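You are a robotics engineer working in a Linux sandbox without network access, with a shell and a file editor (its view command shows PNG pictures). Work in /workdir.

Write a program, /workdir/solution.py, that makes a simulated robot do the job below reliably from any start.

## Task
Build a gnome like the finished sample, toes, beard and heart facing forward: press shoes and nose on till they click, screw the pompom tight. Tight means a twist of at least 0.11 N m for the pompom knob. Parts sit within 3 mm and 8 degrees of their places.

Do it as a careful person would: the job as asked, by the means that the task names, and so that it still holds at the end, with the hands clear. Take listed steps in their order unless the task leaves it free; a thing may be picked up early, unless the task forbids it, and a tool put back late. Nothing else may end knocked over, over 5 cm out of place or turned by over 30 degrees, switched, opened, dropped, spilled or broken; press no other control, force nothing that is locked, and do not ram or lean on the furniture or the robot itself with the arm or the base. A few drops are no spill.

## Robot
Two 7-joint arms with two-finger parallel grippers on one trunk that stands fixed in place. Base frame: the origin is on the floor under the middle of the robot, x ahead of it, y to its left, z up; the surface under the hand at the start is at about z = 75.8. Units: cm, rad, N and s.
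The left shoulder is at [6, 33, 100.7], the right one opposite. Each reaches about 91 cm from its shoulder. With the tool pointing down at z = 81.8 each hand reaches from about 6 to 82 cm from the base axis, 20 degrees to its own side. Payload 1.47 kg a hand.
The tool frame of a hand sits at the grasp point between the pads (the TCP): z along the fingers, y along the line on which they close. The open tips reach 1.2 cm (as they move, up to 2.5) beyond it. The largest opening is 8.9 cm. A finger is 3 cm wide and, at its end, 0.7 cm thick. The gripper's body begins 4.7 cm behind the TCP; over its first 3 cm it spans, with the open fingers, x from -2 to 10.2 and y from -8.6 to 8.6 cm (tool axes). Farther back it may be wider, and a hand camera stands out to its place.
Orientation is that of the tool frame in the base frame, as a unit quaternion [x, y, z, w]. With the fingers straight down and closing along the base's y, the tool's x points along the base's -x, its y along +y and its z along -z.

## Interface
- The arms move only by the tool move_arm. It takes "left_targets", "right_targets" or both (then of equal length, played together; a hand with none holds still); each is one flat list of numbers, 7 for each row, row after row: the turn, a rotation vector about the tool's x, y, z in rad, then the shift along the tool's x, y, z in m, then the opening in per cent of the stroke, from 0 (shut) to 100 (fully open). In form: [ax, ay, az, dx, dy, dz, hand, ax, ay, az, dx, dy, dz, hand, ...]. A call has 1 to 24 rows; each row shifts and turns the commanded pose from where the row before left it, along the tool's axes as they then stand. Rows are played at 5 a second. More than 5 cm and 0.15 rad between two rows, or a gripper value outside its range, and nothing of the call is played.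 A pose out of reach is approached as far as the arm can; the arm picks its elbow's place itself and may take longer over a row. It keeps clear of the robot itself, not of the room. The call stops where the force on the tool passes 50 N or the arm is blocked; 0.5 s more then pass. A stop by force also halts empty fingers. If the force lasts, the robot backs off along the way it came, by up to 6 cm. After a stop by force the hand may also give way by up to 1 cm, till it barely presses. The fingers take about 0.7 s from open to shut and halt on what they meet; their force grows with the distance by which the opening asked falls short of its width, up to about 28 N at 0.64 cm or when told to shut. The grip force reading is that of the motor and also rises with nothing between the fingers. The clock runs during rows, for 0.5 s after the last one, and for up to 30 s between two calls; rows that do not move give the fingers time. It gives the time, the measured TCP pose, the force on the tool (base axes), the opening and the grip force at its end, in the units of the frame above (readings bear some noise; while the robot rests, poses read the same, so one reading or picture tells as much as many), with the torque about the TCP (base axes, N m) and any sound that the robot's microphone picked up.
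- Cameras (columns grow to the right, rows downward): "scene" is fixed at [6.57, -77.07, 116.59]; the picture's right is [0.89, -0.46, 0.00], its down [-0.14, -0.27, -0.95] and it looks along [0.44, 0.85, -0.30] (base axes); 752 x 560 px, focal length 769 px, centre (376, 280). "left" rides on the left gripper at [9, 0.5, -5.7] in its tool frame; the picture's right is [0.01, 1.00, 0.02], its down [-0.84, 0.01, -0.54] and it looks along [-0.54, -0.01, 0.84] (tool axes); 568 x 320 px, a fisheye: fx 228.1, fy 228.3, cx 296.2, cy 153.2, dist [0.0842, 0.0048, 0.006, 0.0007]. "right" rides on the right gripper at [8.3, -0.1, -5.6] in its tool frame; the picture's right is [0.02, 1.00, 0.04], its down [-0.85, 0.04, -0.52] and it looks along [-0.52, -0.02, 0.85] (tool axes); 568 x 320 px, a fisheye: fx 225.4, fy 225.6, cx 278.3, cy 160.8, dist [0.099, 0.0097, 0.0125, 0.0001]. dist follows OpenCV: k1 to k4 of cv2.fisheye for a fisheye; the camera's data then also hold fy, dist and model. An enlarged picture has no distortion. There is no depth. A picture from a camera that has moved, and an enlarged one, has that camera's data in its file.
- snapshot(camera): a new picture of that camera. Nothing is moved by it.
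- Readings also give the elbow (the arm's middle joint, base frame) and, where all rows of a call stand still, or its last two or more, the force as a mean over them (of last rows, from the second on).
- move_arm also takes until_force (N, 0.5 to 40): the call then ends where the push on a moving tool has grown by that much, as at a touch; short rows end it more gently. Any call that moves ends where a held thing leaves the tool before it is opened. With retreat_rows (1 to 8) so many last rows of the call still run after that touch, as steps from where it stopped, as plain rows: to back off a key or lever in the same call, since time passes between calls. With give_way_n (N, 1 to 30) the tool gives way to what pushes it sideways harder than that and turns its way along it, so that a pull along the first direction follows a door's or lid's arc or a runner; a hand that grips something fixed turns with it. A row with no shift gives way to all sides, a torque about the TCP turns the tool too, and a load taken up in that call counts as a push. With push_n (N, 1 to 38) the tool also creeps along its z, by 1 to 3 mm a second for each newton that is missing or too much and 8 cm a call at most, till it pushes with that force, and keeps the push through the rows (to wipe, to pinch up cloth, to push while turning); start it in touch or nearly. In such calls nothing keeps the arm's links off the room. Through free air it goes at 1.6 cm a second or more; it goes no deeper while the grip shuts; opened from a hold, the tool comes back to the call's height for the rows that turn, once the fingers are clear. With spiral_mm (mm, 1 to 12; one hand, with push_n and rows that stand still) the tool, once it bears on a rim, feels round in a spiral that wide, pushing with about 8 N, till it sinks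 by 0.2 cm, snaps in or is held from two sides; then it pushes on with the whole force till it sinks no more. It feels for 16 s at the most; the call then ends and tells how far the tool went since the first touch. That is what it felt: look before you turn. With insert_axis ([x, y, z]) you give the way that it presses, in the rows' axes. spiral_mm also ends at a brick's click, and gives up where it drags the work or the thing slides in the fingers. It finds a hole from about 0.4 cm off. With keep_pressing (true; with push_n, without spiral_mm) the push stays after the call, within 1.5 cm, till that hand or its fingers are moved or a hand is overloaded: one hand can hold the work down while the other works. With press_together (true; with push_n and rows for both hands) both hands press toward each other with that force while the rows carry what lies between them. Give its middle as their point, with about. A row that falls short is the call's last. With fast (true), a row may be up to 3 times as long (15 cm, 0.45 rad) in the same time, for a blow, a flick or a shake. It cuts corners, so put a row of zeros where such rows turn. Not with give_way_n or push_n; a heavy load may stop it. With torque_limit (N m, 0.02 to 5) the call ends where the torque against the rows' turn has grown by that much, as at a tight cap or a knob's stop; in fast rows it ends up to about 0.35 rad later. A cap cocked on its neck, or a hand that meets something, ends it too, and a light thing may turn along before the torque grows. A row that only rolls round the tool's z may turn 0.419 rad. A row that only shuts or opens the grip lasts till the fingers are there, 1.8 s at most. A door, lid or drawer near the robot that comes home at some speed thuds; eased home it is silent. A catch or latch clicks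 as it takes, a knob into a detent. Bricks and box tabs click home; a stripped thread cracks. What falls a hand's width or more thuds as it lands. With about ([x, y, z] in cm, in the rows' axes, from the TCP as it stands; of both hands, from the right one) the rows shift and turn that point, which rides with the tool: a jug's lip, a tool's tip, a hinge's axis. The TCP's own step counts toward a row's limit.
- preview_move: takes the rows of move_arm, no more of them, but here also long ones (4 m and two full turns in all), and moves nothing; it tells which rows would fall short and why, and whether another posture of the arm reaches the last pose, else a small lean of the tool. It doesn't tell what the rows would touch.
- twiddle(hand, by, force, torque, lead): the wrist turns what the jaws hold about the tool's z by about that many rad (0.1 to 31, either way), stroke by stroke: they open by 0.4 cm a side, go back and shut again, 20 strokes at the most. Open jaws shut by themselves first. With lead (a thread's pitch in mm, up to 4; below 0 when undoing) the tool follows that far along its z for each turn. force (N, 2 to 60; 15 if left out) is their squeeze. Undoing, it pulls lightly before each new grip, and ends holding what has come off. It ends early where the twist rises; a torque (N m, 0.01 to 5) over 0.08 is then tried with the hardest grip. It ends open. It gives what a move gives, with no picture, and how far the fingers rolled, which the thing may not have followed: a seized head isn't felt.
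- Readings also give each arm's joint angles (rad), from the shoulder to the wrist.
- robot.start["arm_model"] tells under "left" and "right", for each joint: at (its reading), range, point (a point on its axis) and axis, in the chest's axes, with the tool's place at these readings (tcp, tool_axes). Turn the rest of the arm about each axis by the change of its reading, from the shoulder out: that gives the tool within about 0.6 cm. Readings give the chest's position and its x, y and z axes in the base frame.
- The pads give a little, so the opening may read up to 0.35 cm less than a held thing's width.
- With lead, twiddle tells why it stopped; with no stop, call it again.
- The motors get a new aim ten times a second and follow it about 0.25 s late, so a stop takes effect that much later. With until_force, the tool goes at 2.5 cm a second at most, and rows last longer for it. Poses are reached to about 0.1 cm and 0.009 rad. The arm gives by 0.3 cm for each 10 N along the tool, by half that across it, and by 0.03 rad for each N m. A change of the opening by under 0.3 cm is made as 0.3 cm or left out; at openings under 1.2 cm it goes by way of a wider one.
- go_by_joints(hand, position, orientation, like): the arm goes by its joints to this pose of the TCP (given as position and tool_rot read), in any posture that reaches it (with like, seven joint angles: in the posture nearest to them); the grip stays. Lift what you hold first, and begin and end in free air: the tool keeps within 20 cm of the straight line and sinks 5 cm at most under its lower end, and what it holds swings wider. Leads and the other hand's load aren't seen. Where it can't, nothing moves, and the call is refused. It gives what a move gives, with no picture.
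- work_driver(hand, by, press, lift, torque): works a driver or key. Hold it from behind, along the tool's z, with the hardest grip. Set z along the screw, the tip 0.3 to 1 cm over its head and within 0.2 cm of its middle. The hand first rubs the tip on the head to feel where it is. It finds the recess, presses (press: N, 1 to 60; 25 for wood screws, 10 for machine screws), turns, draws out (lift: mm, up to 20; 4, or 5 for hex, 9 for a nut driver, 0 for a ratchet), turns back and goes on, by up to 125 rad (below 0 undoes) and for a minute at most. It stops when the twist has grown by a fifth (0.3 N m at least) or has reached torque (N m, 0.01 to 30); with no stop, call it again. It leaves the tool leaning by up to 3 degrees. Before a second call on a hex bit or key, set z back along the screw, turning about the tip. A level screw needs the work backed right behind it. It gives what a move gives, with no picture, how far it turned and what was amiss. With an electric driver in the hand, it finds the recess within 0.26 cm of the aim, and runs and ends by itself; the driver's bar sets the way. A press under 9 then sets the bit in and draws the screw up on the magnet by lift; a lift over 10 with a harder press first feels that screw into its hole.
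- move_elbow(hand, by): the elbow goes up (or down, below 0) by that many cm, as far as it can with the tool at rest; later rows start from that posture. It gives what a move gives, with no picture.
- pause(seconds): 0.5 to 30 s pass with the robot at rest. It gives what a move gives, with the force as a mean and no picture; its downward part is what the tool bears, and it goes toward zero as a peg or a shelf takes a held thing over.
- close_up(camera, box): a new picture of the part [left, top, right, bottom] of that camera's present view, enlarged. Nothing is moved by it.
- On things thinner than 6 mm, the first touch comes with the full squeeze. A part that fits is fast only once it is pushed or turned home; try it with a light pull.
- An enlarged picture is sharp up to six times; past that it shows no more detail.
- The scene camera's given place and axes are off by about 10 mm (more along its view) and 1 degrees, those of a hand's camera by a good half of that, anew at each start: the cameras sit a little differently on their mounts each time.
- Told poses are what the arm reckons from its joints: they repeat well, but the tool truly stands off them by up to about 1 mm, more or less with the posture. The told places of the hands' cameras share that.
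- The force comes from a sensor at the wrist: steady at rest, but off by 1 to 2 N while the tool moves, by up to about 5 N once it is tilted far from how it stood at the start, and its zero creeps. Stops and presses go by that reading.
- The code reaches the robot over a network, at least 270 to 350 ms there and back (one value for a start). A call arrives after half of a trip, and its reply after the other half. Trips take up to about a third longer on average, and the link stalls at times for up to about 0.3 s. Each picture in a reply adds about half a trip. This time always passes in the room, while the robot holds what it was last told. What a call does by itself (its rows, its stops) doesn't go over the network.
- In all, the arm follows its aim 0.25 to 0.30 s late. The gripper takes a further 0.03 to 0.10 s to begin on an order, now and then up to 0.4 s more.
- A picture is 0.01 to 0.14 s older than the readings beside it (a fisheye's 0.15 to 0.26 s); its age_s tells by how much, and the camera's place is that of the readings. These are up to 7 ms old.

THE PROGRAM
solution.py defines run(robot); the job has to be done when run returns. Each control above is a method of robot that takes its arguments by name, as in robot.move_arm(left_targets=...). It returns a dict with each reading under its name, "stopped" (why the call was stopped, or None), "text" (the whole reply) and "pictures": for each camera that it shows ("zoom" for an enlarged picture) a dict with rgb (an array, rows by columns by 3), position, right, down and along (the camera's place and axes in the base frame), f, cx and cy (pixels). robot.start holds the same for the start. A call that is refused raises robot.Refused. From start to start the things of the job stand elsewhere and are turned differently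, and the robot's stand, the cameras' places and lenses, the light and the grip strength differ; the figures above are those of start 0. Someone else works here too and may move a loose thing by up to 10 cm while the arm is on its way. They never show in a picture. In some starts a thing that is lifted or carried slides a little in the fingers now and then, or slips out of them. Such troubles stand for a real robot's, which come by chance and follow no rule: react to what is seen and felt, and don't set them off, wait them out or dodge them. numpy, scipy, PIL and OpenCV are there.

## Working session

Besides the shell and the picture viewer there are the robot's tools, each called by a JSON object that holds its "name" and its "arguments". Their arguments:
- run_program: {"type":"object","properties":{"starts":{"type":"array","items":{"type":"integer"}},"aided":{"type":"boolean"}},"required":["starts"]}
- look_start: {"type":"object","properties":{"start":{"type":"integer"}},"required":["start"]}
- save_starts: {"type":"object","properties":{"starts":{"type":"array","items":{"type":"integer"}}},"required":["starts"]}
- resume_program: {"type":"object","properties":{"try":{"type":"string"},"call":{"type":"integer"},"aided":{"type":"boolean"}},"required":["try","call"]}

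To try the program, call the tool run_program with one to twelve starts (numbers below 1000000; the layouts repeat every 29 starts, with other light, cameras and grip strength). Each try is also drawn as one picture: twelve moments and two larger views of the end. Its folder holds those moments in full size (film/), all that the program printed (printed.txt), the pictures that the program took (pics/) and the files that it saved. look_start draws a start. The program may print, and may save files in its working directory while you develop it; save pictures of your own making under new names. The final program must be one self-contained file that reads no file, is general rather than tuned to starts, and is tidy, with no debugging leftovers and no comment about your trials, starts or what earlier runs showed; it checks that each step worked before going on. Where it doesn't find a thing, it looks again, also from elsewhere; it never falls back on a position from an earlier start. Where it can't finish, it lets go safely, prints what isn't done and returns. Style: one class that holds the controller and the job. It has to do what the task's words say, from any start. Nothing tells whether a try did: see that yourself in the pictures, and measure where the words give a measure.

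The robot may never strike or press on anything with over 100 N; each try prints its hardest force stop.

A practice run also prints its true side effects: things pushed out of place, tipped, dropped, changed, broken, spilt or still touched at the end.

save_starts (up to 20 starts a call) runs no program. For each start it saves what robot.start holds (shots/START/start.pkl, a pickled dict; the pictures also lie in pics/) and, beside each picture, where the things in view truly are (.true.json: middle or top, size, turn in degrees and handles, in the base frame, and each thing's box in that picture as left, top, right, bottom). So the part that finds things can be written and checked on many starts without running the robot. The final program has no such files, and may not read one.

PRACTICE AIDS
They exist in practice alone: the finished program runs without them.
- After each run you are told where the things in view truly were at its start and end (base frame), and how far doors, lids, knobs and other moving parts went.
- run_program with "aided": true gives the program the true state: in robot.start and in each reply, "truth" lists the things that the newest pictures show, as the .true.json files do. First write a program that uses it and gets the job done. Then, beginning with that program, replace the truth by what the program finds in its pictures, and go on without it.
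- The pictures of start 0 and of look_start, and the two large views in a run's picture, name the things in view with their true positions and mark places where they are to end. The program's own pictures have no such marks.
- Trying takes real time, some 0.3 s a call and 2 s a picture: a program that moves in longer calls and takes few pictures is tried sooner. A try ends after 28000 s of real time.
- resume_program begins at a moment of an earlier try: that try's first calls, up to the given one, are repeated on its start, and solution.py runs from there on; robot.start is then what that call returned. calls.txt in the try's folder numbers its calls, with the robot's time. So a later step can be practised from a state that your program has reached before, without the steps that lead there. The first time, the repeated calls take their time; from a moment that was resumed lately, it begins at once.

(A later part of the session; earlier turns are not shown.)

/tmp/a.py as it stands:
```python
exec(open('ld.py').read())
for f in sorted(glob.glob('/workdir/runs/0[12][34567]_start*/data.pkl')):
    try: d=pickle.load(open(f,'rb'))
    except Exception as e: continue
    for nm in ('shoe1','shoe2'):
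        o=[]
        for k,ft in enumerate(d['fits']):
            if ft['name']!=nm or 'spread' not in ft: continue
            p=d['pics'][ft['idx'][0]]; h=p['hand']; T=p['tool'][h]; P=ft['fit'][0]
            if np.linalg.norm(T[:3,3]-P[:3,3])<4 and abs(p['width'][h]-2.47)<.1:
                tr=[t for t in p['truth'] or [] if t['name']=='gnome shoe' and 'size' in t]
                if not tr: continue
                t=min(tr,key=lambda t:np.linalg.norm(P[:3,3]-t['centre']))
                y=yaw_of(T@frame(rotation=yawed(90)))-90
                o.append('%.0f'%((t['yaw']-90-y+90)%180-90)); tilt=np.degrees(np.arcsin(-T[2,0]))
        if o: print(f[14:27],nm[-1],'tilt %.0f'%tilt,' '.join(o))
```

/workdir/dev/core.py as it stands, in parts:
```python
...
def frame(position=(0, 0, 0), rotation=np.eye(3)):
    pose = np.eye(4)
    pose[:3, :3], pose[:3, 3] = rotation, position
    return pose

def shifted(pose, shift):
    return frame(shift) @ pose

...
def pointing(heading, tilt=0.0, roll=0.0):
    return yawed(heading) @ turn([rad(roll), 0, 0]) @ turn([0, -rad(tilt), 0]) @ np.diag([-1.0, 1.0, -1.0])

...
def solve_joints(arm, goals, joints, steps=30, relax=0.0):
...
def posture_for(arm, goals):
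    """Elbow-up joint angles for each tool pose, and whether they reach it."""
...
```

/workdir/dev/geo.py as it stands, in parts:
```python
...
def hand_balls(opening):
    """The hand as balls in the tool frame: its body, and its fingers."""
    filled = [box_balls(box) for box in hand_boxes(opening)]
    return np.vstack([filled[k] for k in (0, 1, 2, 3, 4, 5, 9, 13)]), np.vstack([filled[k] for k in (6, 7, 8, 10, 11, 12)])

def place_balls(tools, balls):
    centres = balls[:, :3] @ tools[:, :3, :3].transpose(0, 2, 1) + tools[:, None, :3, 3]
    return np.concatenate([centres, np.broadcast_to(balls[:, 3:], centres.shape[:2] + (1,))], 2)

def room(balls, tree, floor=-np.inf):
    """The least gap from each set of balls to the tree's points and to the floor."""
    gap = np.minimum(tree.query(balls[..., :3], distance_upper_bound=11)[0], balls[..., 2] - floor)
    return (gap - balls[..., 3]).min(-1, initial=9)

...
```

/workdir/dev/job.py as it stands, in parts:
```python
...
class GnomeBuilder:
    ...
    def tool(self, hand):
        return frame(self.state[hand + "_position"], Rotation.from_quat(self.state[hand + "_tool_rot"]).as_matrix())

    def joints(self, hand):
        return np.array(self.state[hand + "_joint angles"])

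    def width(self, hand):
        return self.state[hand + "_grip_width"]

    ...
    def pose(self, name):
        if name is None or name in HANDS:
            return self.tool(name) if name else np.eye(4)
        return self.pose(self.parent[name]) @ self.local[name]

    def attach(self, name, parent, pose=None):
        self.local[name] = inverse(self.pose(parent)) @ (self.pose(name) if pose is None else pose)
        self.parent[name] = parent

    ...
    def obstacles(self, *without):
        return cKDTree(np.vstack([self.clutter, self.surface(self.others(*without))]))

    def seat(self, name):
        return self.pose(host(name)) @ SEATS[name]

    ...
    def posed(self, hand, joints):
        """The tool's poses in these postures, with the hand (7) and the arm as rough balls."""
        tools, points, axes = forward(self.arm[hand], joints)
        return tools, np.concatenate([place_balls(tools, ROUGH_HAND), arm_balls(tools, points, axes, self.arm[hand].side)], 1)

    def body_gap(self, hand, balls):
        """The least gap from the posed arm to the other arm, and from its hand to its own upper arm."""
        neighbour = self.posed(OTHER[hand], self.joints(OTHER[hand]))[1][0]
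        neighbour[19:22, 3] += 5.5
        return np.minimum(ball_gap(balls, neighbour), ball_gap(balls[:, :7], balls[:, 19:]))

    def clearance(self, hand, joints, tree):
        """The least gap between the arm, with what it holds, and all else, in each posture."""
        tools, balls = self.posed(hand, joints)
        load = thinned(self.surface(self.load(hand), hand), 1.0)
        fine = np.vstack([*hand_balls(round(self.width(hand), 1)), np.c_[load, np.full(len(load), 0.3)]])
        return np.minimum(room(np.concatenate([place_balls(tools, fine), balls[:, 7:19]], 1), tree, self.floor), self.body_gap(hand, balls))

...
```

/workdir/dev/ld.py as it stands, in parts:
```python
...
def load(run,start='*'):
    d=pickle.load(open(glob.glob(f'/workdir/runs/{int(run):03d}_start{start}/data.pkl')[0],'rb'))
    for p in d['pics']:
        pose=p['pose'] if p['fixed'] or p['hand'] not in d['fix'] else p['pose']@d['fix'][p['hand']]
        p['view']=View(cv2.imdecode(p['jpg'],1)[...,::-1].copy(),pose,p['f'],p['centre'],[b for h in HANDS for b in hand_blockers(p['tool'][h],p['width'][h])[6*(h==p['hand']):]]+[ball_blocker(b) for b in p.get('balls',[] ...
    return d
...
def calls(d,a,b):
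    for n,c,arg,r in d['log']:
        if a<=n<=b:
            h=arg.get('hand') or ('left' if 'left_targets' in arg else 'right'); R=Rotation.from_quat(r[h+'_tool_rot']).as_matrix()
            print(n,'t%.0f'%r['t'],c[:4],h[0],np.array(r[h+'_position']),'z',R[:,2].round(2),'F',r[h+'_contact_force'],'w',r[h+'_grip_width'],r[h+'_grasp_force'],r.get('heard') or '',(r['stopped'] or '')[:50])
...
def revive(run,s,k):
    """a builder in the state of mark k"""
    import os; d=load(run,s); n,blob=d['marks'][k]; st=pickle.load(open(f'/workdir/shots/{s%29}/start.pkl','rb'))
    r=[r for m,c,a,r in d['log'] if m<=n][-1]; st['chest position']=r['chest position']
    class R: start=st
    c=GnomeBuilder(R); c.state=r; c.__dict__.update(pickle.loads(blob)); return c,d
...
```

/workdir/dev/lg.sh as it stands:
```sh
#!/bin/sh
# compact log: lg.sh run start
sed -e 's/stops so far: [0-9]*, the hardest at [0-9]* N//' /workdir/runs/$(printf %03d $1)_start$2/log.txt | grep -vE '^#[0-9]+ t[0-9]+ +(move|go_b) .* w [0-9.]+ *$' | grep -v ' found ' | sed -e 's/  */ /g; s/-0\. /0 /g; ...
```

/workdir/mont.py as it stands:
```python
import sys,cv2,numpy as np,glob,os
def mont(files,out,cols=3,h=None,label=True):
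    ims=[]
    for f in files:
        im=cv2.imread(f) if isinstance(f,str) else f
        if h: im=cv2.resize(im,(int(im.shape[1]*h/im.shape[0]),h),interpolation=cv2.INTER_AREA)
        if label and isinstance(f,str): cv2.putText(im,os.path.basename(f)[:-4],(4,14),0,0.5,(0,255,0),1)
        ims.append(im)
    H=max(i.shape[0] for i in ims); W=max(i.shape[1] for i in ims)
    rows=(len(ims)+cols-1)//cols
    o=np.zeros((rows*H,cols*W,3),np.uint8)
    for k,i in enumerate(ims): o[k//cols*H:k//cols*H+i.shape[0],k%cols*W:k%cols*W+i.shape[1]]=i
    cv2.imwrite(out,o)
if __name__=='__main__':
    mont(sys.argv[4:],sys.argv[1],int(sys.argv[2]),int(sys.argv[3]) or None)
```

```bash
cd /workdir/dev; for s in 315 316 317 318 340 341 342 343; do echo "--$s"; ./lg.sh 26 $s | awk '/== body/{exit} /fit[0-9]+ shoe[12] base/||/snap/||/ grip /' | sed -E 's/^#[0-9]+ t[0-9]+ //; s/fit[0-9]+ (shoe.) base \[[^]]*\] [-0-9.]+ d \[[^]]*\] \[[^]]* ([-0-9.]+)\].*/\1:\2/; s/.*F \[.*, .*, (.*)\] tw.* w ([0-9.]+) heard.*/SNAP \1N w\2/; s/grip .*tilt/| tilt/' | tr '\n' ' '; echo; done
```

```text
--315
| tilt 21 SNAP 14.5N w2.44 shoe1:-0.1 | tilt 21 shoe2:-1.9 SNAP 20.8N w0.0 shoe1:-0.1 shoe2:-1.9 
--316
| tilt 21 SNAP 6.4N w2.45 shoe1:-1.2 | tilt 14 shoe2:-1.2 SNAP 14.2N w0.0 shoe1:-0.1 shoe2:-2.3 
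--317
| tilt 21 shoe1:-1.2 SNAP 21.4N w0.0 shoe1:-1. | tilt 21 shoe2:0.4 SNAP 18.8N w0.0 shoe1:-0.2 shoe2:-0.5 
--318
| tilt -7 SNAP -0.3N w2.48 shoe1:0. shoe1:-0.6 shoe1:0.3 | tilt 21 shoe1:-0.2 shoe1:0.1 shoe1:-0. | tilt 21 shoe1:-0.1 shoe1:-0.1 shoe1:0.2 | tilt 21 shoe1:-0.1 
--340
| tilt -7 shoe1:0.2 SNAP 16.6N w0.0 shoe1:-0.5 | tilt 21 | tilt 21 shoe2:-2. SNAP 14.8N w0.0 shoe1:-0.3 shoe2:-6.4 
--341
| tilt 21 shoe1:-0.3 SNAP 15.2N w0.0 shoe1:-0.1 | tilt 14 SNAP 12.8N w2.48 shoe1:0.1 shoe2:0.2 
--342
| tilt -7 shoe1:0.1 SNAP 18.6N w0.0 shoe1:-0.5 | tilt -7 | tilt 21 SNAP 13.3N w2.44 shoe1:0. shoe2:0.3 
--343
| tilt -7 shoe1:3.8 shoe1:-0.4 shoe1:0.6 | tilt 21 shoe1:0.1 SNAP 17.3N w0.0 shoe1:-0.1 | tilt 14 shoe2:0.4 SNAP 20.7N w0.0 shoe1:0.1 shoe2:0.5 
```

```bash
cd /workdir/dev; export OMP_NUM_THREADS=1; python /tmp/a.py | sed 's/_start/ /; s/\///' | paste - - - 
```

```text
013 292 1 tilt 14 0 1 -2 -3 -2 -2 -2 -2 -2 -3 -3	013 292 2 tilt 21 0 -0 0 0	013 294 1 tilt 15 -1 -0 -0 -1 -1 -1
013 294 2 tilt 20 -1 -0 -1 -1 -1	013 295 1 tilt 21 -1 -1 -1 -2	013 295 2 tilt 21 -0 0 -0 -0
013 296 1 tilt -5 -1 -8 -7 -8	013 296 2 tilt 20 0 7 7 7	013 297 1 tilt -5 1 8 7 8
013 297 2 tilt 21 -0 0 1 0	013 298 1 tilt 20 -0 5 5 5	013 298 2 tilt 14 -0 8 7 7
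013 299 1 tilt 22 -1 -1 -1 -1	013 299 2 tilt 21 -1 -1 -1 -1	013 300 1 tilt 21 -1 -0 -0 -0 1 0 -1 -0
013 301 1 tilt 21 -0 -0 0 1	013 301 2 tilt 7 0 -0 0 0	013 302 1 tilt 14 -0 0 -0 -1 -1 -1
013 302 2 tilt 21 0 -0 -0 -0	017 303 1 tilt 21 0 1 0 0	017 303 2 tilt 21 -1 -1 1 0 1 0
017 304 1 tilt 21 -1 -2 -2 -2	017 304 2 tilt 21 -0 -0 -1 -1 0 0 -0 -0	017 305 1 tilt 21 -0 0 -0 -0
017 305 2 tilt 7 0 0 0 0	017 306 1 tilt 21 -0 -0 0 -0	017 306 2 tilt 21 1 1 1 1
017 307 1 tilt 14 0 -0 0 -0	017 307 2 tilt 21 -0 -3 -3 -2	017 308 1 tilt 21 -1 -1 -1 -0 -6 -6 -6 -1 -1
017 308 2 tilt 20 1 0 5 5	017 309 1 tilt 22 0 0 -0 1	017 309 2 tilt -6 -1 -0 -0 -0
017 310 1 tilt -4 0 1 0 -0	017 310 2 tilt 13 -2 -1 -2 -2	023 312 1 tilt 21 1
024 311 1 tilt -7 -0	024 312 1 tilt 14 0 -0 -0 -0	024 312 2 tilt 21 -0 -0 -0 -0
024 313 1 tilt -6 -0 0 0 0	024 313 2 tilt -7 0	024 314 1 tilt -6 1 1 1 1
024 314 2 tilt 14 0 0 1 1	025 313 2 tilt 21 7 -1 -1 1 -4 -0 -0 -1 -1 -0	026 315 1 tilt 21 -1 -0 -0 -1
026 315 2 tilt 21 -0 -1 -4 -4	026 316 1 tilt 22 -0 -0 -8 -8	026 316 2 tilt 14 -1 -2 -2 -1
026 317 1 tilt 21 1 1 1 0	026 317 2 tilt 22 -0 -1 0 -0	026 318 1 tilt 21 0 -0 -0 -0 -0 -0 -0 -0 -0 -0
026 340 1 tilt -5 -0 -7 -8 -7	026 340 2 tilt 20 -0 -0 -0 -4 -3 -4	026 341 1 tilt 21 -1 -0 -1 -1
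026 341 2 tilt 14 0 0 -0 -0	026 342 1 tilt -6 -0 0 -0 -0	026 342 2 tilt 21 0 0 0 0 -0 -0
026 343 1 tilt 21 1 1 1 2 0 0	026 343 2 tilt 14 -1 -1 -1 -0	
```

```bash
cd /workdir/dev; ./lg.sh 26 340 | awk '/== heart/{f=1} f' | cut -c1-150 | uniq | head -30; echo; ./lg.sh 26 342 | awk '/== nose/{f=1} f' | cut -c1-160 | uniq | head -36
```

```text
#627 t1014 == heart
#638 t1034 fit89 heart None [44.84 3.91 76.45] 42.6 d [-0.02 0.05 -0.02] [0.2 0 -0.2] sup 0.97 len 35 err [0 0 -0.] -110
#644 t1042 feed 0.08:-0 0.19:0 0.20:2
#645 t1044 grip r [38.72 7.12 78.77] F [-0.6, 0.4, 2.2] tw -0.01 w 0.61 G 26.9 tilt -35
#646 t1044 fit90 heart right [44.84 3.9 76.46] 49.4 d [0.01 -0.01 -0.01] [-0.5 -0.1 0] sup 0.93 len 10 err [0 0 -0.] -103
#648 t1048 fit91 base None [43.73 -9.03 76.06] 23.3 d [0.06 0.04 0.13] [0.1 0.1 0] sup 0.85 len 40 err [-0.1 -0.1 0.2] 0
#649 t1048 fit92 hat None [36.17 -35.15 75.96] 178.4 d [0 0 -0.] [0 0 0.] sup 0.00 len 0 err [0 0 0.1]
#654 t1058 fit93 heart right [42.41 -3.59 82.52] -156.2 d [-0.03 -0.03 -0.06] [0 0.4 0.6] sup 1.00 len 10 err [0 -0.1 0] -179
#659 t1063 fit94 base None [43.63 -9.13 75.93] 22.7 d [-0.07 0 0] [-0.1 0.1 -0.6] sup 0.82 len 125 err [-0.2 -0.2 0.1] -0
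#661 t1067 -- watcher
#666 t1075 fit95 heart right [42.49 -3.54 79.06] -158.4 d [-0.04 -0.01 0.07] [-0.3 -0.2 -1.3] sup 0.93 len 19 err [0 -0.1 0.1] 180
#666 t1075 shift [-0.06 -0.02 -0.07]
#670 t1075 fit96 heart right [42.46 -3.64 78.98] -158.3 d [0.03 0.06 -0.01] [0.3 -0.2 -1.2] sup 0.97 len 40 err [-0.1 -0.1 0] 180
#670 t1075 fit97 base None [43.6 -9.08 75.9] 22.7 d [0 0.05 -0.03] [0 0 0.] sup 0.76 len 38 err [-0.2 -0.2 0] -0
#676 t1085 feed 0.11:0 0.34:0 0.55:0 0.75:0 0.91:-0 h 0.94
#678 t1085 fit98 heart right [42.37 -3.57 77.47] -157.4 d [0 0.02 -0.01] [0.3 -0.2 0] sup 0.95 len 25 err [0 0 0.] 180
#687 t1096 feed 0.11:0 0.34:0 0.50:0 0.74:0 0.93:1 0.94:3 0.95:7 0.98:10 h -0.05
#692 t1106 !! clear no clear way for the right arm
#692 t1106 !! no clear way for the right arm
#692 t1106 !! clear no clear way for the right arm
#692 t1106 end

#404 t671 == nose
#412 t688 fit47 beard None [61.17 18.09 82.39] 155.2 d [-0.01 -0.07 -0.06] [0 0 -0.4] sup 0.92 len 48 err [0 0 -0.1] 0
#416 t696 grip l [61.17 18.12 85.12] F [0.1, 0.1, 0.2] tw 0.01 w 5.61 G 26.0 tilt 0
#417 t696 fit48 beard left [61.17 18.14 82.41] 153.9 d [0.02 -0.04 0.02] [-0.2 0 -1.3] sup 0.93 len 17 err [0 0 -0.] -1
#419 t700 fit49 base None [49.59 -1.5 75.63] 84.8 d [0 0 0.] [0 0 0.] sup 0.00 len 0 err [0 -0.2 0.1] -1
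#420 t700 fit50 hat None [43.95 -36.63 75.63] -0.0 d [0.03 -0.05 -0.07] [0 0 0.] sup 0.94 len 36 err [0.1 -0.1 0]
#423 t705 fit51 beard left [57.03 16. 90.59] -140.5 d [0.01 -0.02 -0.03] [-0.3 0.3 -0.2] sup 0.93 len 15 err [0 0 -0.] -1
#431 t718 fit52 nose None [61.01 -7.05 75.7] -150.0 d [-0.12 -0.01 -0.01] [0 0 -0.] sup 1.00 len 14 err [0 0.1 0.1]
#436 t726 grip r [61.04 -7.03 78.56] F [0.0, -0.8, 0.2] tw 0.02 w 2.11 G 25.7 tilt 0
#437 t726 fit53 nose right [61.02 -7.03 75.68] -150.0 d [-0.02 -0.01 -0.02] [0 0 0.] sup 0.95 len 5 err [0 0.1 0.1]
#439 t730 fit54 base None [49.56 -1.57 75.63] 84.7 d [-0.07 0.02 -0.01] [0 0 -0.] sup 0.83 len 55 err [-0.1 -0.3 0] -1
#440 t730 fit55 hat None [43.83 -36.63 75.74] -0.0 d [-0.09 -0.06 0.04] [0 0 -0.] sup 0.78 len 30 err [-0.1 -0.1 0.1]
#444 t736 fit56 nose right [52.85 12.56 98.] -139.8 d [-0.04 0.01 -0.06] [0.1 0.1 0] sup 1.00 len 5 err [0 0 0.1]
#449 t742 fit57 beard left [57.11 16.1 90.42] -138.1 d [-0.25 0.01 0] [-0.1 -0.7 1.5] sup 0.83 len 86 err [0 0.1 -0.2] 1
#453 t746 fit58 nose right [55.34 14.48 94.88] -139.6 d [0.09 -0.01 0.06] [-0.1 -0.1 0.1] sup 1.00 len 8 err [0 0 0.1]
#453 t746 fit59 beard left [57.08 16.1 90.42] -138.1 d [0 -0.01 -0.02] [0 0 0.] sup 0.82 len 9 err [0 0.1 -0.2] 1
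#460 t755 feed 0.17:-0 0.31:1 0.55:-0 0.73:0 0.86:1 h 0.37
#468 t764 feed 0.14:3 0.20:4 0.29:5 0.40:7 0.46:8 0.62:11 0.74:11 0.92:11 h 0.09
#476 t774 fit60 nose beard [56.27 15.28 93.96] -139.5 d [-0.24 0.01 0.24] [0 0 -0.] sup 1.00 len 14 err [0 0 -0.]
#488 t788 feed 0.32:-0 0.56:1 0.71:4 0.88:6 1.07:9 1.22:11 1.37:12 1.56:14 1.72:15 1.93:16
#491 t794 -- set down beard
#493 t800 go_b l [60.94 18.15 94.24] F [0.5, -0.1, 0.3] tw 0.01 w 5.61 heard: thud
#494 t800 fit61 beard left [60.84 18.18 91.55] 157.6 d [0.35 0.01 0.06] [0.4 -17.7 2.2] sup 0.80 len 23 err [0 0 0.] 3
#505 t814 feed 0.19:0 0.40:0 0.62:0 0.92:0 1.15:0 1.38:0 1.59:0 1.77:2 1.77:5 h -1.92
#511 t825 -- squeeze
#519 t837 fit62 beard None [61.13 18.03 82.47] 154.1 d [0 0.02 0.05] [0 -0.1 -1.5] sup 0.73 len 77 err [0 0 0.] 1
#523 t846 grip l [60.04 18.55 84.64] F [1.7, -0.9, 2.8] tw 0.01 w 6.71 G 26.5 tilt -0
#524 t848 !! missed the beard
#560 t902 tour left edge 67 table 75.62
#593 t952 tour right edge 64 table 75.62
#593 t952 fit63 base None [49.62 -1.53 75.69] 84.7 d [-0.02 -0.03 0.05] [0.3 0.1 -0.1] sup 0.91 len 359 err [0 -0.2 0.1] -1
#593 t952 fit64 sample None [58.89 35.56 75.65] -166.8 d [-0.02 -0.02 0] [0 0 -0.] sup 0.87 len 175 err [0 0.4 0.1] 0
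#593 t952 fit65 hat None [43.9 -36.58 75.67] -0.0 d [-0.02 -0.01 -0.02] [-0.1 0.1 0] sup 0.97 len 179 err [0 -0.1 0.1]
#593 t952 fit66 beard None [60.56 18.39 82.44] 152.1 d [0.67 -0.08 -0.04] [-0.1 -0.1 -2.] sup 0.66 len 190 err [0 0 -0.] 1
#593 t952 fit67 heart None [58.75 -15.36 76.37] -55.5 d [-0.01 0 -0.01] [0.1 0.1 0.1] sup 0.95 len 137 err [0 0 0.1] 112
#593 t952 fit68 pompom None [50.54 13.28 75.59] 0.0 d [0 -0.02 -0.03] [0 0 0.] sup 1.00 len 47 err [-0.1 -0.1 0]
```

```bash
cd /workdir/dev; cat core.py | sed -n 60,216p
```

```text
    return Arm(np.array(model["at"]), limits[:, 0], limits[:, 1], model["point"] + chest, unit(model["axis"]),
               frame(model["tcp"] + chest, axes), 1 if hand == "left" else -1)

def forward(arm, joints):
    joints = np.atleast_2d(joints)
    count = len(joints)
    rotation, shift = np.tile(np.eye(3), (count, 1, 1)), np.zeros((count, 3))
    points, axes = np.empty((count, 7, 3)), np.empty((count, 7, 3))
    for j in range(7):
        points[:, j], axes[:, j] = rotation @ arm.points[j] + shift, rotation @ arm.axes[j]
        skew, angle = np.cross(np.eye(3), arm.axes[j]), (joints[:, j] - arm.at[j])[:, None, None]
        rotation = rotation @ (np.eye(3) + np.sin(angle) * skew + (1 - np.cos(angle)) * (skew @ skew))
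        shift = points[:, j] - rotation @ arm.points[j]
    tool = np.tile(np.eye(4), (count, 1, 1))
    tool[:, :3, :3], tool[:, :3, 3] = rotation @ arm.tool[:3, :3], rotation @ arm.tool[:3, 3] + shift
    return tool, points, axes

def solve_joints(arm, goals, joints, steps=30, relax=0.0):
    joints = np.array(joints, float)
    for step in range(steps + 1):
        tool, points, axes = forward(arm, joints)
        error = np.hstack([(goals[:, :3, 3] - tool[:, :3, 3]) / 30,
                           turn_of(goals[:, :3, :3] @ tool[:, :3, :3].transpose(0, 2, 1))])
        miss = np.linalg.norm(error, axis=1)
        if step == steps:
            return joints, miss < 0.002
        jacobian = np.concatenate([cross(axes, tool[:, None, :3, 3] - points) / 30, axes], 2).transpose(0, 2, 1)
        drift = np.zeros_like(joints)
        if step < steps - 6:
            drift = relax * (np.maximum(arm.low + 0.5 - joints, 0) - np.maximum(joints - arm.high + 0.5, 0))
            drift[:, 2] -= 0.5 * relax * joints[:, 2]
            drift[:, 4] -= 0.1 * relax * joints[:, 4]
        gram = jacobian @ jacobian.transpose(0, 2, 1) + (0.0005 + 0.05 * miss)[:, None, None] * np.eye(6)
        wanted = error[..., None] - jacobian @ drift[..., None]
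        change = drift + (jacobian.transpose(0, 2, 1) @ np.linalg.solve(gram, wanted))[..., 0]
        change /= np.maximum(np.abs(change).max(1, keepdims=True) / 0.5, 1)
        joints = np.clip(joints + change, arm.low + 0.02, arm.high - 0.02)

def comfort(arm, joints):
    """How far a posture is from joint limits and from the stretched arm, in rad."""
    return np.minimum(np.minimum(joints - arm.low, arm.high - joints).min(-1), joints[..., 3] - 0.4)

def posture_for(arm, goals):
    """Elbow-up joint angles for each tool pose, and whether they reach it."""
    wrist = goals[:, :3, 3] - 24.7 * goals[:, :3, 2] - arm.points[0]
    joints = np.tile([0.0, 0.0, 0.0, 1.7, 0.0, 1.2, 0.0], (len(goals), 1))
    joints[:, 0] = -arm.side * np.arctan2(wrist[:, 1], wrist[:, 0])
    twist = forward(arm, joints)[0][:, :3, :3].transpose(0, 2, 1) @ goals[:, :3, :3]
    joints[:, 6] = -arm.side * np.arctan2(twist[:, 1, 0] - twist[:, 0, 1], twist[:, 0, 0] + twist[:, 1, 1])
    endless = arm._replace(low=np.r_[arm.low[:6], -99], high=np.r_[arm.high[:6], 99])
    joints = solve_joints(endless, goals, joints, 14, 0.5)[0]
    joints[:, 6] = (joints[:, 6] + np.pi) % (2 * np.pi) - np.pi
    return solve_joints(arm, goals, joints, 22, 0.6)

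def fingertip(opening):
    """How far the fingertips reach beyond the TCP at this opening."""
    return np.sqrt(5.5 ** 2 - (opening / 2 - 0.894) ** 2) - 3.0

def hand_boxes(opening):
    """The hand as rounded boxes in the tool frame: centre, half sizes, radius."""
    tip, y = fingertip(opening), opening / 2
    boxes = [(0, 0, -7, 1.4, 4.4, 1.5, 0.8), (0, 0, -10.5, 1.9, 4.2, 1.5, 1), (0, 0, -14, 1.7, 3, 1.5, 2),
             (-4.4, 0, -10, 1.25, 1.4, 2, 0), (9.2, 0, -8.2, 0.2, 0.4, 0.2, 1.6), (6, 0, -10.7, 2, 0.3, 1, 0.5)]
    for side in (-1, 1):
        boxes += [(0, side * (y + 0.33), tip - 1.9, 1.5, 0.33, 1.9, 0), (0, side * (y + 0.9), tip - 2.9, 0.85, 0.4, 2, 0),
                  (0, side * (y + 1), tip - 5.2, 0.7, 0.2, 0.6, 0.7), (0, side * (4.2 + 0.62 * y), -5.4 - 0.4 * y, 0.1, 0.8, 0.8, 0.8)]
    return np.array(boxes)

def arm_balls(tool, points, axes, side):
    """The arm's links as balls (x, y, z, radius), the wrist's first."""
    flange = [tool[:, :3, 3] - back * tool[:, :3, 2] for back in (17.5, 21, 24.7, 27)]
    centres = flange + [(flange[2] + points[:, 5]) / 2] + [points[:, 5] + side * k * axes[:, 4] for k in range(0, 31, 5)]
    centres += [points[:, 3], (points[:, 3] + points[:, 1]) / 2, points[:, 1], points[:, 1] - 11 * UP, points[:, 1] - 22 * UP]
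    radii = [4.6, 4.3, 4.3, 4.3, 5.5] + [6] * 7 + [8] * 5
    return np.concatenate([np.stack(centres, 1), np.tile(radii, (len(tool), 1))[..., None]], 2)

def ball_gap(first, second):
    """The least gap between each set of balls in `first` and the balls in `second`."""
    gap = np.linalg.norm(first[:, :, None, :3] - second[..., None, :, :3], axis=-1)
    return (gap - first[:, :, None, 3] - second[..., None, :, 3]).min((1, 2), initial=99)

View = namedtuple("View", "rgb pose f centre covers", defaults=[()])

def project(view, points):
    local = (np.asarray(points, float) - view.pose[:3, 3]) @ view.pose[:3, :3]
    return local[..., :2] / np.maximum(local[..., 2:], 1e-3) * view.f + view.centre

def rays(view, pixels):
    flat = (np.asarray(pixels, float) - view.centre) / view.f
    return unit(np.concatenate([flat, np.ones(flat.shape[:-1] + (1,))], -1) @ view.pose[:3, :3].T)

def told_pose(picture):
    axes = np.array([picture["right"], picture["down"], picture["along"]]).T
    return frame(picture["position"], Rotation.from_matrix(axes).as_matrix())

def nudge(values):
    return frame(values[3:6], turn(values[:3]))

def meet(origins, directions, track, count):
    """The point nearest to each bundle of rays."""
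    across = np.eye(3) - directions[:, :, None] * directions[:, None, :]
    lhs, rhs = np.tile(1e-9 * np.eye(3), (count, 1, 1)), np.zeros((count, 3, 1))
    np.add.at(lhs, track, across)
    np.add.at(rhs, track, across @ origins[..., None])
    return np.linalg.solve(lhs, rhs)[..., 0]

def feature_tracks(views, table):
    sift = cv2.SIFT_create(1200, contrastThreshold=0.02, enable_precise_upscale=True)
    found = []
    for view in views:
        keys, codes = sift.detectAndCompute(cv2.cvtColor(view.rgb, cv2.COLOR_RGB2GRAY), None)
        found.append((np.array([k.pt for k in keys]).reshape(-1, 2), codes))
    first = np.cumsum([0] + [len(pixels) for pixels, _ in found])
    owner = np.repeat(np.arange(len(views)), np.diff(first))
    pixels = np.vstack([pixels for pixels, _ in found])
    sight = np.vstack([rays(view, pixels) for view, (pixels, _) in zip(views, found)])
    origin = np.array([view.pose[:3, 3] for view in views])[owner]
    reach = (table - origin[:, 2]) / np.minimum(sight[:, 2], -1e-3)
    ground = origin + reach[:, None] * sight
    links = []
    for i in range(len(views)):
        for j in range(i):
            if min(len(found[i][0]), len(found[j][0])) < 2:
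                continue
            pairs = cv2.BFMatcher().knnMatch(found[i][1], found[j][1], k=2)
            links += [(first[i] + a.queryIdx, first[j] + a.trainIdx) for a, b in pairs if a.distance < 0.75 * b.distance]
    links = np.array(links).reshape(-1, 2)
    links = links[(np.linalg.norm(ground[links[:, 0]] - ground[links[:, 1]], axis=1) < 4) & (reach[links].max(1) < 90)]
    graph = coo_matrix((np.ones(len(links)), links.T), shape=(len(owner),) * 2)
    label = connected_components(graph, directed=False)[1]
    size = np.bincount(label)
    distinct = np.bincount(np.unique(label * len(views) + owner) // len(views))
    keep = ((size >= 2) & (size == distinct))[label]
    return owner[keep], pixels[keep], np.unique(label[keep], return_inverse=True)[1]

def calibrate(views, table):
    owner, pixels, track = feature_tracks(views, table)
    count = track.max() + 1
    focal, centre = np.array([v.f for v in views])[owner], np.array([v.centre for v in views])[owner]
    local = unit(np.c_[(pixels - centre) / focal[:, None], np.ones(len(owner))])
    spread = np.r_[[0.01] * 3, 0.4, 0.4, 1.0, np.tile([0.0007] * 3 + [0.04] * 3, len(views))]
    def misses(x):
        change = (x * spread).reshape(-1, 6)
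        poses = np.array([v.pose @ nudge(change[0]) @ nudge(c) for v, c in zip(views, change[1:])])[owner]
        sight = (poses[:, :3, :3] @ local[..., None])[..., 0]
        points = meet(poses[:, :3, 3], sight, track, count)
        return (unit(points[track] - poses[:, :3, 3]) - sight) * focal[:, None], points
    x = np.zeros(len(spread))
    for scale in (8, 4, 2, 1, 0.6, 0.5, 0.5):
        miss = misses(x)[0]
        worst = np.zeros(count)
        np.maximum.at(worst, track, np.linalg.norm(miss, axis=1))
        weight = (1 / (1 + (worst / scale) ** 2) / max(scale, 0.5))[track, None]
        slope = np.array([((misses(x + 1e-3 * e)[0] - miss) * weight).ravel() / 1e-3 for e in np.eye(len(x))])
        x -= np.linalg.solve(slope @ slope.T + np.eye(len(x)), slope @ (miss * weight).ravel() + x)
    return nudge(x[:6] * spread[:6]), misses(x)[1][worst < 1]
```

```bash
cd /workdir/dev; for f in ../runs/0{13,17,24,25,26}_start*/log.txt; do r=$(echo $f | sed -E 's/.*runs\/0*([0-9]+)_start([0-9]+).*/\1 \2/'); echo -n "$r: "; ./lg.sh $r | awk '/== beard/{exit} /== nose/||/snap/||/squeeze/||/thud/{print} /== nose/{f=1} f&&/ feed /&&$NF!~/^-/{print}' | sed -E 's/^#[0-9]+ t[0-9]+ //; s/.*F \[(.*), (.*), (.*)\] tw.* w ([0-9.]+) heard: snap.*/SNAP(\1,\2,\3;w\4)/; s/.*thud/THUD/; s/feed.* ([-0-9.]+:[-0-9]+)( h [-0-9.]+)?$/f\1\2/' | tr '\n' ' ' | cut -c1-260; echo; done
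```

```text
13 292: SNAP(0.0,-0.5,0.0;w0.0) SNAP(-3.7,6.4,18.1;w0.0) == nose f0.96:0 h 0.21 f0.80:12 h 0.12 SNAP(-9.6,-6.1,12.0;w0.0) f1.52:17 

13 294: SNAP(-7.4,14.8,29.4;w0.0) SNAP(-3.8,8.8,19.5;w0.0) == nose f1.01:0 h 0.22 SNAP(-5.9,-8.9,11.1;w0.0) f1.26:15 

13 295: SNAP(-2.1,6.1,13.9;w2.43) SNAP(-3.0,-3.8,13.7;w2.43) == nose f0.94:-0 h 0.28 SNAP(-7.0,-6.0,14.5;w0.0) f1.37:16 

13 296: SNAP(-5.7,-0.9,14.1;w2.44) SNAP(-8.9,-6.5,20.4;w0.0) == nose f0.91:1 h 0.32 SNAP(-5.4,7.8,6.0;w2.12) f0.57:9 h 0.06 

13 297: SNAP(-2.8,-1.3,8.7;w2.45) SNAP(-3.4,2.7,10.9;w2.45) == nose f0.96:1 h 0.31 SNAP(-4.4,-2.6,6.0;w2.11) f0.40:7 h 0.15 

13 298: SNAP(-5.8,-4.0,14.5;w2.46) SNAP(-5.0,-3.2,13.8;w2.46) 

13 299: SNAP(-5.9,3.2,12.3;w2.45) SNAP(-1.4,1.9,8.8;w2.45) == nose f0.87:1 h 0.28 SNAP(-4.0,5.7,12.6;w0.0) f1.80:13 

13 300: 
13 301: SNAP(-4.6,-0.5,19.9;w0.0) SNAP(-8.2,-2.5,17.5;w0.0) == nose == nose == nose == nose 

13 302: SNAP(-0.8,1.4,9.8;w0.0) SNAP(1.9,-0.3,13.4;w0.0) == nose f0.86:-0 h 0.28 SNAP(-7.0,5.5,7.9;w2.11) 

17 303: SNAP(-5.3,-5.3,17.2;w2.5) SNAP(-4.6,-3.7,15.7;w0.0) == nose f1.57:5 h 7.45 == nose f0.98:-0 h 0.25 f0.82:11 h 0.03 f1.93:13 -- squeeze SNAP(0.3,0.5,0.3;w7.84) 

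17 304: SNAP(-3.5,-4.0,14.7;w2.48) SNAP(-4.7,-2.5,17.1;w0.0) 

17 305: SNAP(-3.4,4.3,20.1;w0.0) SNAP(-9.9,-5.6,25.2;w0.0) == nose f0.97:1 h 0.28 SNAP(-3.0,-5.1,5.9;w0.0) f1.24:8 

17 306: SNAP(-6.9,5.5,17.9;w0.0) SNAP(-2.9,-3.4,12.4;w2.44) == nose f0.98:0 h 0.23 SNAP(-5.3,-8.6,13.9;w0.0) f1.43:17 

17 307: SNAP(-5.7,-4.1,18.5;w0.0) SNAP(-2.1,-2.9,12.6;w2.44) THUD stopped (right hand): the held thing left the tool; the commanded pose is now the meas == nose f0.91:1 h 0.23 f0.95:13 h 0.11 f1.58:18 -- squeeze SNAP(-0.9,1.1,3.4;w7.83) 

17 308: SNAP(-7.6,13.0,32.6;w0.0) SNAP(-3.0,4.1,14.0;w2.43) == nose f0.98:-1 h 0.24 SNAP(-6.1,-4.7,5.5;w2.13) f0.70:9 h 0.01 

17 309: SNAP(-2.4,-1.5,18.1;w0.0) SNAP(-3.8,2.8,16.4;w2.48) == nose f1.06:0 h 0.18 f0.58:11 h 0.05 SNAP(-4.0,5.3,15.3;w0.0) f1.89:16 

17 310: SNAP(-5.6,-5.5,17.8;w0.0) SNAP(-4.0,1.4,12.6;w2.5) == nose f0.87:2 h 0.38 f0.76:9 h 0.03 f1.55:17 THUD -- squeeze == nose == nose == nose == nose 

24 311: THUD 

24 312: SNAP(-3.7,-2.3,19.6;w0.0) SNAP(-4.3,-2.5,14.7;w0.0) == nose == nose 

24 313: SNAP(-2.1,-1.9,12.1;w2.48) 

24 314: SNAP(-2.8,-2.2,14.8;w0.0) SNAP(-3.7,-2.6,16.4;w0.0) == nose f0.95:0 h 0.29 SNAP(0.7,-7.1,6.6;w2.12) 

25 313: SNAP(-0.9,-1.9,8.6;w2.45) == nose f0.95:-0 h 0.25 f0.76:11 h 0.05 SNAP(-5.9,-3.7,6.4;w0.0) f0.94:10 THUD == nose == nose f0.75:9 h 0.09 

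26 315: SNAP(-3.5,-2.8,14.5;w2.44) SNAP(-3.7,-3.8,20.8;w0.0) == nose f0.94:1 h 0.29 f0.73:13 h 0.10 SNAP(-5.2,7.7,10.3;w0.0) f1.51:14 

26 316: SNAP(-0.5,0.7,6.4;w2.45) SNAP(-3.8,-2.5,14.2;w0.0) == nose f0.97:-0 h 0.24 f0.90:12 h 0.07 SNAP(-3.3,-6.4,6.5;w0.0) f1.27:10 

26 317: SNAP(-1.8,-2.9,21.4;w0.0) SNAP(-3.9,4.1,18.8;w0.0) == nose f0.90:0 h 0.33 SNAP(-7.9,7.1,9.2;w2.08) 

26 318: SNAP(-0.6,-0.3,-0.3;w2.48) 

26 340: SNAP(-2.9,2.8,16.6;w0.0) SNAP(-1.0,1.9,14.8;w0.0) == nose f0.90:-0 h 0.29 SNAP(-4.2,-6.4,7.0;w2.12) 

26 341: SNAP(-2.3,-1.9,15.2;w0.0) SNAP(-2.0,-1.5,12.8;w2.48) == nose f1.77:5 h 10.54 == nose f0.91:1 h 0.24 SNAP(-6.6,-3.9,9.4;w0.0) f1.25:12 

26 342: SNAP(-4.0,-4.1,18.6;w0.0) SNAP(-2.1,-0.5,13.3;w2.44) == nose f0.86:1 h 0.37 f0.92:11 h 0.09 f1.93:16 THUD -- squeeze 

26 343: SNAP(-2.0,-4.4,17.3;w0.0) SNAP(-3.2,-3.3,20.7;w0.0) == nose f0.91:0 h 0.27 SNAP(-0.3,-6.4,6.6;w2.11) f0.86:9 h 0.01 
```

```bash
cd /workdir/dev; export OMP_NUM_THREADS=1; cat > /tmp/a.py <<'E'
exec(open('ld.py').read())
d=load(26,340); print([m[0] for m in d['marks']])
c,d=revive(26,340,len(d['marks'])-1)
c.state=d['log'][-1][3]; P=d['fits'][-1]['poses']
c.attach('base',None,P['base']); c.attach('heart','base',c.seat('heart'))
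calls(d,686,700)
h='right'; print(c.joints(h),c.joints('left'), c.arm[h].low, c.arm[h].high)
tree=c.obstacles(h)
q=c.joints(h); tools,balls=c.posed(h,q); body,fing=hand_balls(round(c.width(h),1))
print('gap',c.clearance(h,q[None],tree),'body',room(place_balls(tools,body),tree,c.floor),'fing',room(place_balls(tools,fing),tree,c.floor),'link',room(balls[:,7:19],tree,c.floor),'own',c.body_gap(h,balls))
for d_ in [(0,0,3),(0,0,6),(0,0,10)]:
    g=shifted(c.tool(h),d_); j,r=solve_joints(c.arm[h],g[None],[q],12); print(d_,r,c.clearance(h,j,tree))
for b in (3,6,10):
    g=c.tool(h)@frame((0,0,-b)); j,r=solve_joints(c.arm[h],g[None],[q],12); print(b,r,c.clearance(h,j,tree))
rest=frame([30,-44,c.table+36],pointing(90)); print(posture_for(c.arm[h],rest[None]))
print(c.tool(h), c.pose('base')[:3,3])
E
python /tmp/a.py
```

```text
[76, 161, 287, 364, 426, 527, 590, 627]
686 t1095 move r [40.3  -4.35 83.51] z [ 0.76  0.32 -0.57] F [-0.7, -1.8, 6.1] w 0.61 27.1  
687 t1096 move r [40.35 -4.35 83.48] z [ 0.76  0.32 -0.57] F [-1.3, -2.0, 9.3] w 0.61 27.0  
688 t1097 move r [40.34 -4.35 83.51] z [ 0.75  0.32 -0.58] F [-0.2, -0.6, 0.6] w 0.61 26.7  
689 t1098 move r [40.34 -4.35 83.51] z [ 0.75  0.32 -0.58] F [-0.3, -0.6, -0.4] w 1.39 0.0  
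690 t1101 move r [36.87 -5.82 86.14] z [ 0.75  0.32 -0.58] F [0.0, -0.5, -0.3] w 1.39 0.1  
691 t1104 go_b l [ 35.25  29.71 107.06] z [ 0.06 -0.04 -1.  ] F [0.8, 0.2, -0.1] w 8.87 0.0  
692 t1106 go_b l [ 29.98  44.   111.91] z [ 0. -0. -1.] F [0.7, 0.3, -0.1] w 8.87 0.0  
[-1.22 -0.28  2.34  2.94  0.62 -0.83 -2.95] [-0.43 -0.7   0.    2.2   0.    1.64  1.14] [-3.05 -2.02 -3.05 -0.05 -3.05 -1.66 -3.05] [3.05 2.06 3.05 3.16 3.05 3.11 3.05]
gap [2.19] body [5.61] fing [2.19] link [9.] own [18.29]
(0, 0, 3) [False] [2.43]
(0, 0, 6) [False] [3.57]
(0, 0, 10) [False] [4.53]
3 [False] [3.61]
6 [False] [5.8]
10 [False] [9.]
(array([[-0.43, -0.7 , -0.  ,  2.2 ,  0.  ,  1.64,  1.14]]), array([ True]))
[[-0.53 -0.39  0.75 36.9 ]
 [-0.23  0.92  0.32 -5.74]
 [-0.82 -0.   -0.58 86.15]
 [ 0.    0.    0.    1.  ]] [43.6  -9.08 75.9 ]
```

```bash
cd /workdir/dev; for s in 310 303 307; do ./lg.sh 17 $s | grep -B7 -A3 squeeze | cut -c1-165; echo; done
```

```text
#344 t560 feed 0.22:0 0.38:0 0.65:0 0.76:-0 0.87:2 h 0.38
#352 t568 feed 0.07:3 0.17:4 0.27:6 0.31:7 0.49:7 0.58:8 0.66:9 0.76:9 h 0.03
#372 t593 feed 0.18:0 0.36:0 0.54:-0 0.71:2 0.78:4 0.86:6 0.96:7 1.06:9 1.14:10 1.20:11 1.33:13 1.39:15 1.55:17
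#374 t596 go_b r [52.45 -4.68 114.52] F [-0.4, -0.7, -0.4] tw 0.00 w 0.0 heard: thud
#376 t600 -- set down beard
#379 t605 fit47 beard left [46.96 32.8 91.86] -152.9 d [-0.24 0.02 -0.22] [0.2 -6.7 -0.1] sup 0.78 len 21 err [0.1 0 -0.1] -2
#390 t619 feed 0.17:0 0.39:0 0.66:0 0.92:0 1.20:0 1.39:0 1.64:0 1.82:1 1.83:7 h -1.97
#394 t626 -- squeeze
#402 t638 fit48 beard None [46.88 32.66 83.01] -151.2 d [0.05 0.03 0] [0 0 1.5] sup 0.82 len 75 err [0 0 -0.] -1
#406 t647 grip l [45.84 32.1 85.08] F [-0.5, 0.1, 0.4] tw 0.00 w 6.72 G 27.1 tilt 0
#407 t648 !! missed the beard

#423 t684 fit57 beard left [57.16 15.95 84.3] -116.8 d [-0.01 -0.02 0.06] [0 0 -0.] sup 0.93 len 11 err [0.1 0 0] -1
#432 t695 feed 0.25:-0 0.40:-0 0.55:-0 0.83:0 0.98:-0 h 0.25
#439 t702 feed 0.11:1 0.25:2 0.36:5 0.51:7 0.64:8 0.72:9 0.82:11 h 0.03
#458 t725 feed 0.17:-0 0.29:-0 0.56:-0 0.64:1 0.83:4 0.95:6 1.02:8 1.13:8 1.22:10 1.38:12 1.47:13 1.57:14 1.75:13 1.93:13
#463 t734 -- set down beard
#466 t738 fit58 beard left [70.43 24.4 91.15] -179.5 d [-0.3 -0.22 -0.1] [-0.9 -5.5 7.6] sup 1.00 len 20 err [0 0 -0.] -1
#478 t754 feed 0.25:0 0.47:-0 0.77:-0 1.00:-0 1.20:-1 1.42:-0 1.70:-0 1.90:-0 1.92:3 h -2.05
#483 t763 -- squeeze
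#492 t777 fit59 beard None [70.16 24.17 82.24] 173.5 d [0 0.04 0.12] [0 -0.1 0.4] sup 0.95 len 74 err [0 -0.1 0] -0
#496 t789 move l [68.97 24.31 84.29] F [0.3, 0.5, 0.3] tw -0.00 w 7.84 heard: snap
#496 t789 grip l [68.97 24.31 84.29] F [0.3, 0.5, 0.3] tw -0.00 w 7.84 G 24.7 tilt -0

#497 t828 fit62 beard left [51.14 4.27 91.34] -142.7 d [0 -0.03 0] [0 0 0.] sup 0.92 len 9 err [0.1 0.2 0] -2
#506 t840 feed 0.15:-0 0.33:0 0.55:0 0.69:0 0.91:1 h 0.23
#513 t848 feed 0.16:1 0.31:4 0.39:5 0.54:7 0.69:9 0.83:11 0.95:13 h 0.11
#528 t866 feed 0.31:0 0.42:-0 0.53:2 0.69:5 0.80:6 0.97:8 1.11:11 1.25:12 1.42:15 1.58:18
#531 t872 -- set down beard
#533 t876 fit63 beard left [55.43 11.55 92.14] 177.8 d [0.13 0.06 -0.13] [0.7 -1.2 0.6] sup 0.87 len 20 err [0 0.1 0] 1
#544 t891 feed 0.18:0 0.41:0 0.62:0 0.85:-0 1.18:-0 1.42:-0 1.63:0 1.78:0 1.79:6 h -1.84
#549 t900 -- squeeze
#558 t914 fit64 beard None [55.63 11.69 83.23] 176.1 d [0 -0.13 -0.11] [0 0 -0.8] sup 0.95 len 75 err [0 0.1 0] 0
#562 t927 move r [54.45 11.82 85.28] F [-0.9, 1.1, 3.4] tw -0.01 w 7.83 heard: snap
#562 t927 grip r [54.45 11.82 85.28] F [-0.9, 1.1, 3.4] tw -0.01 w 7.83 G 28.3 tilt -0
```

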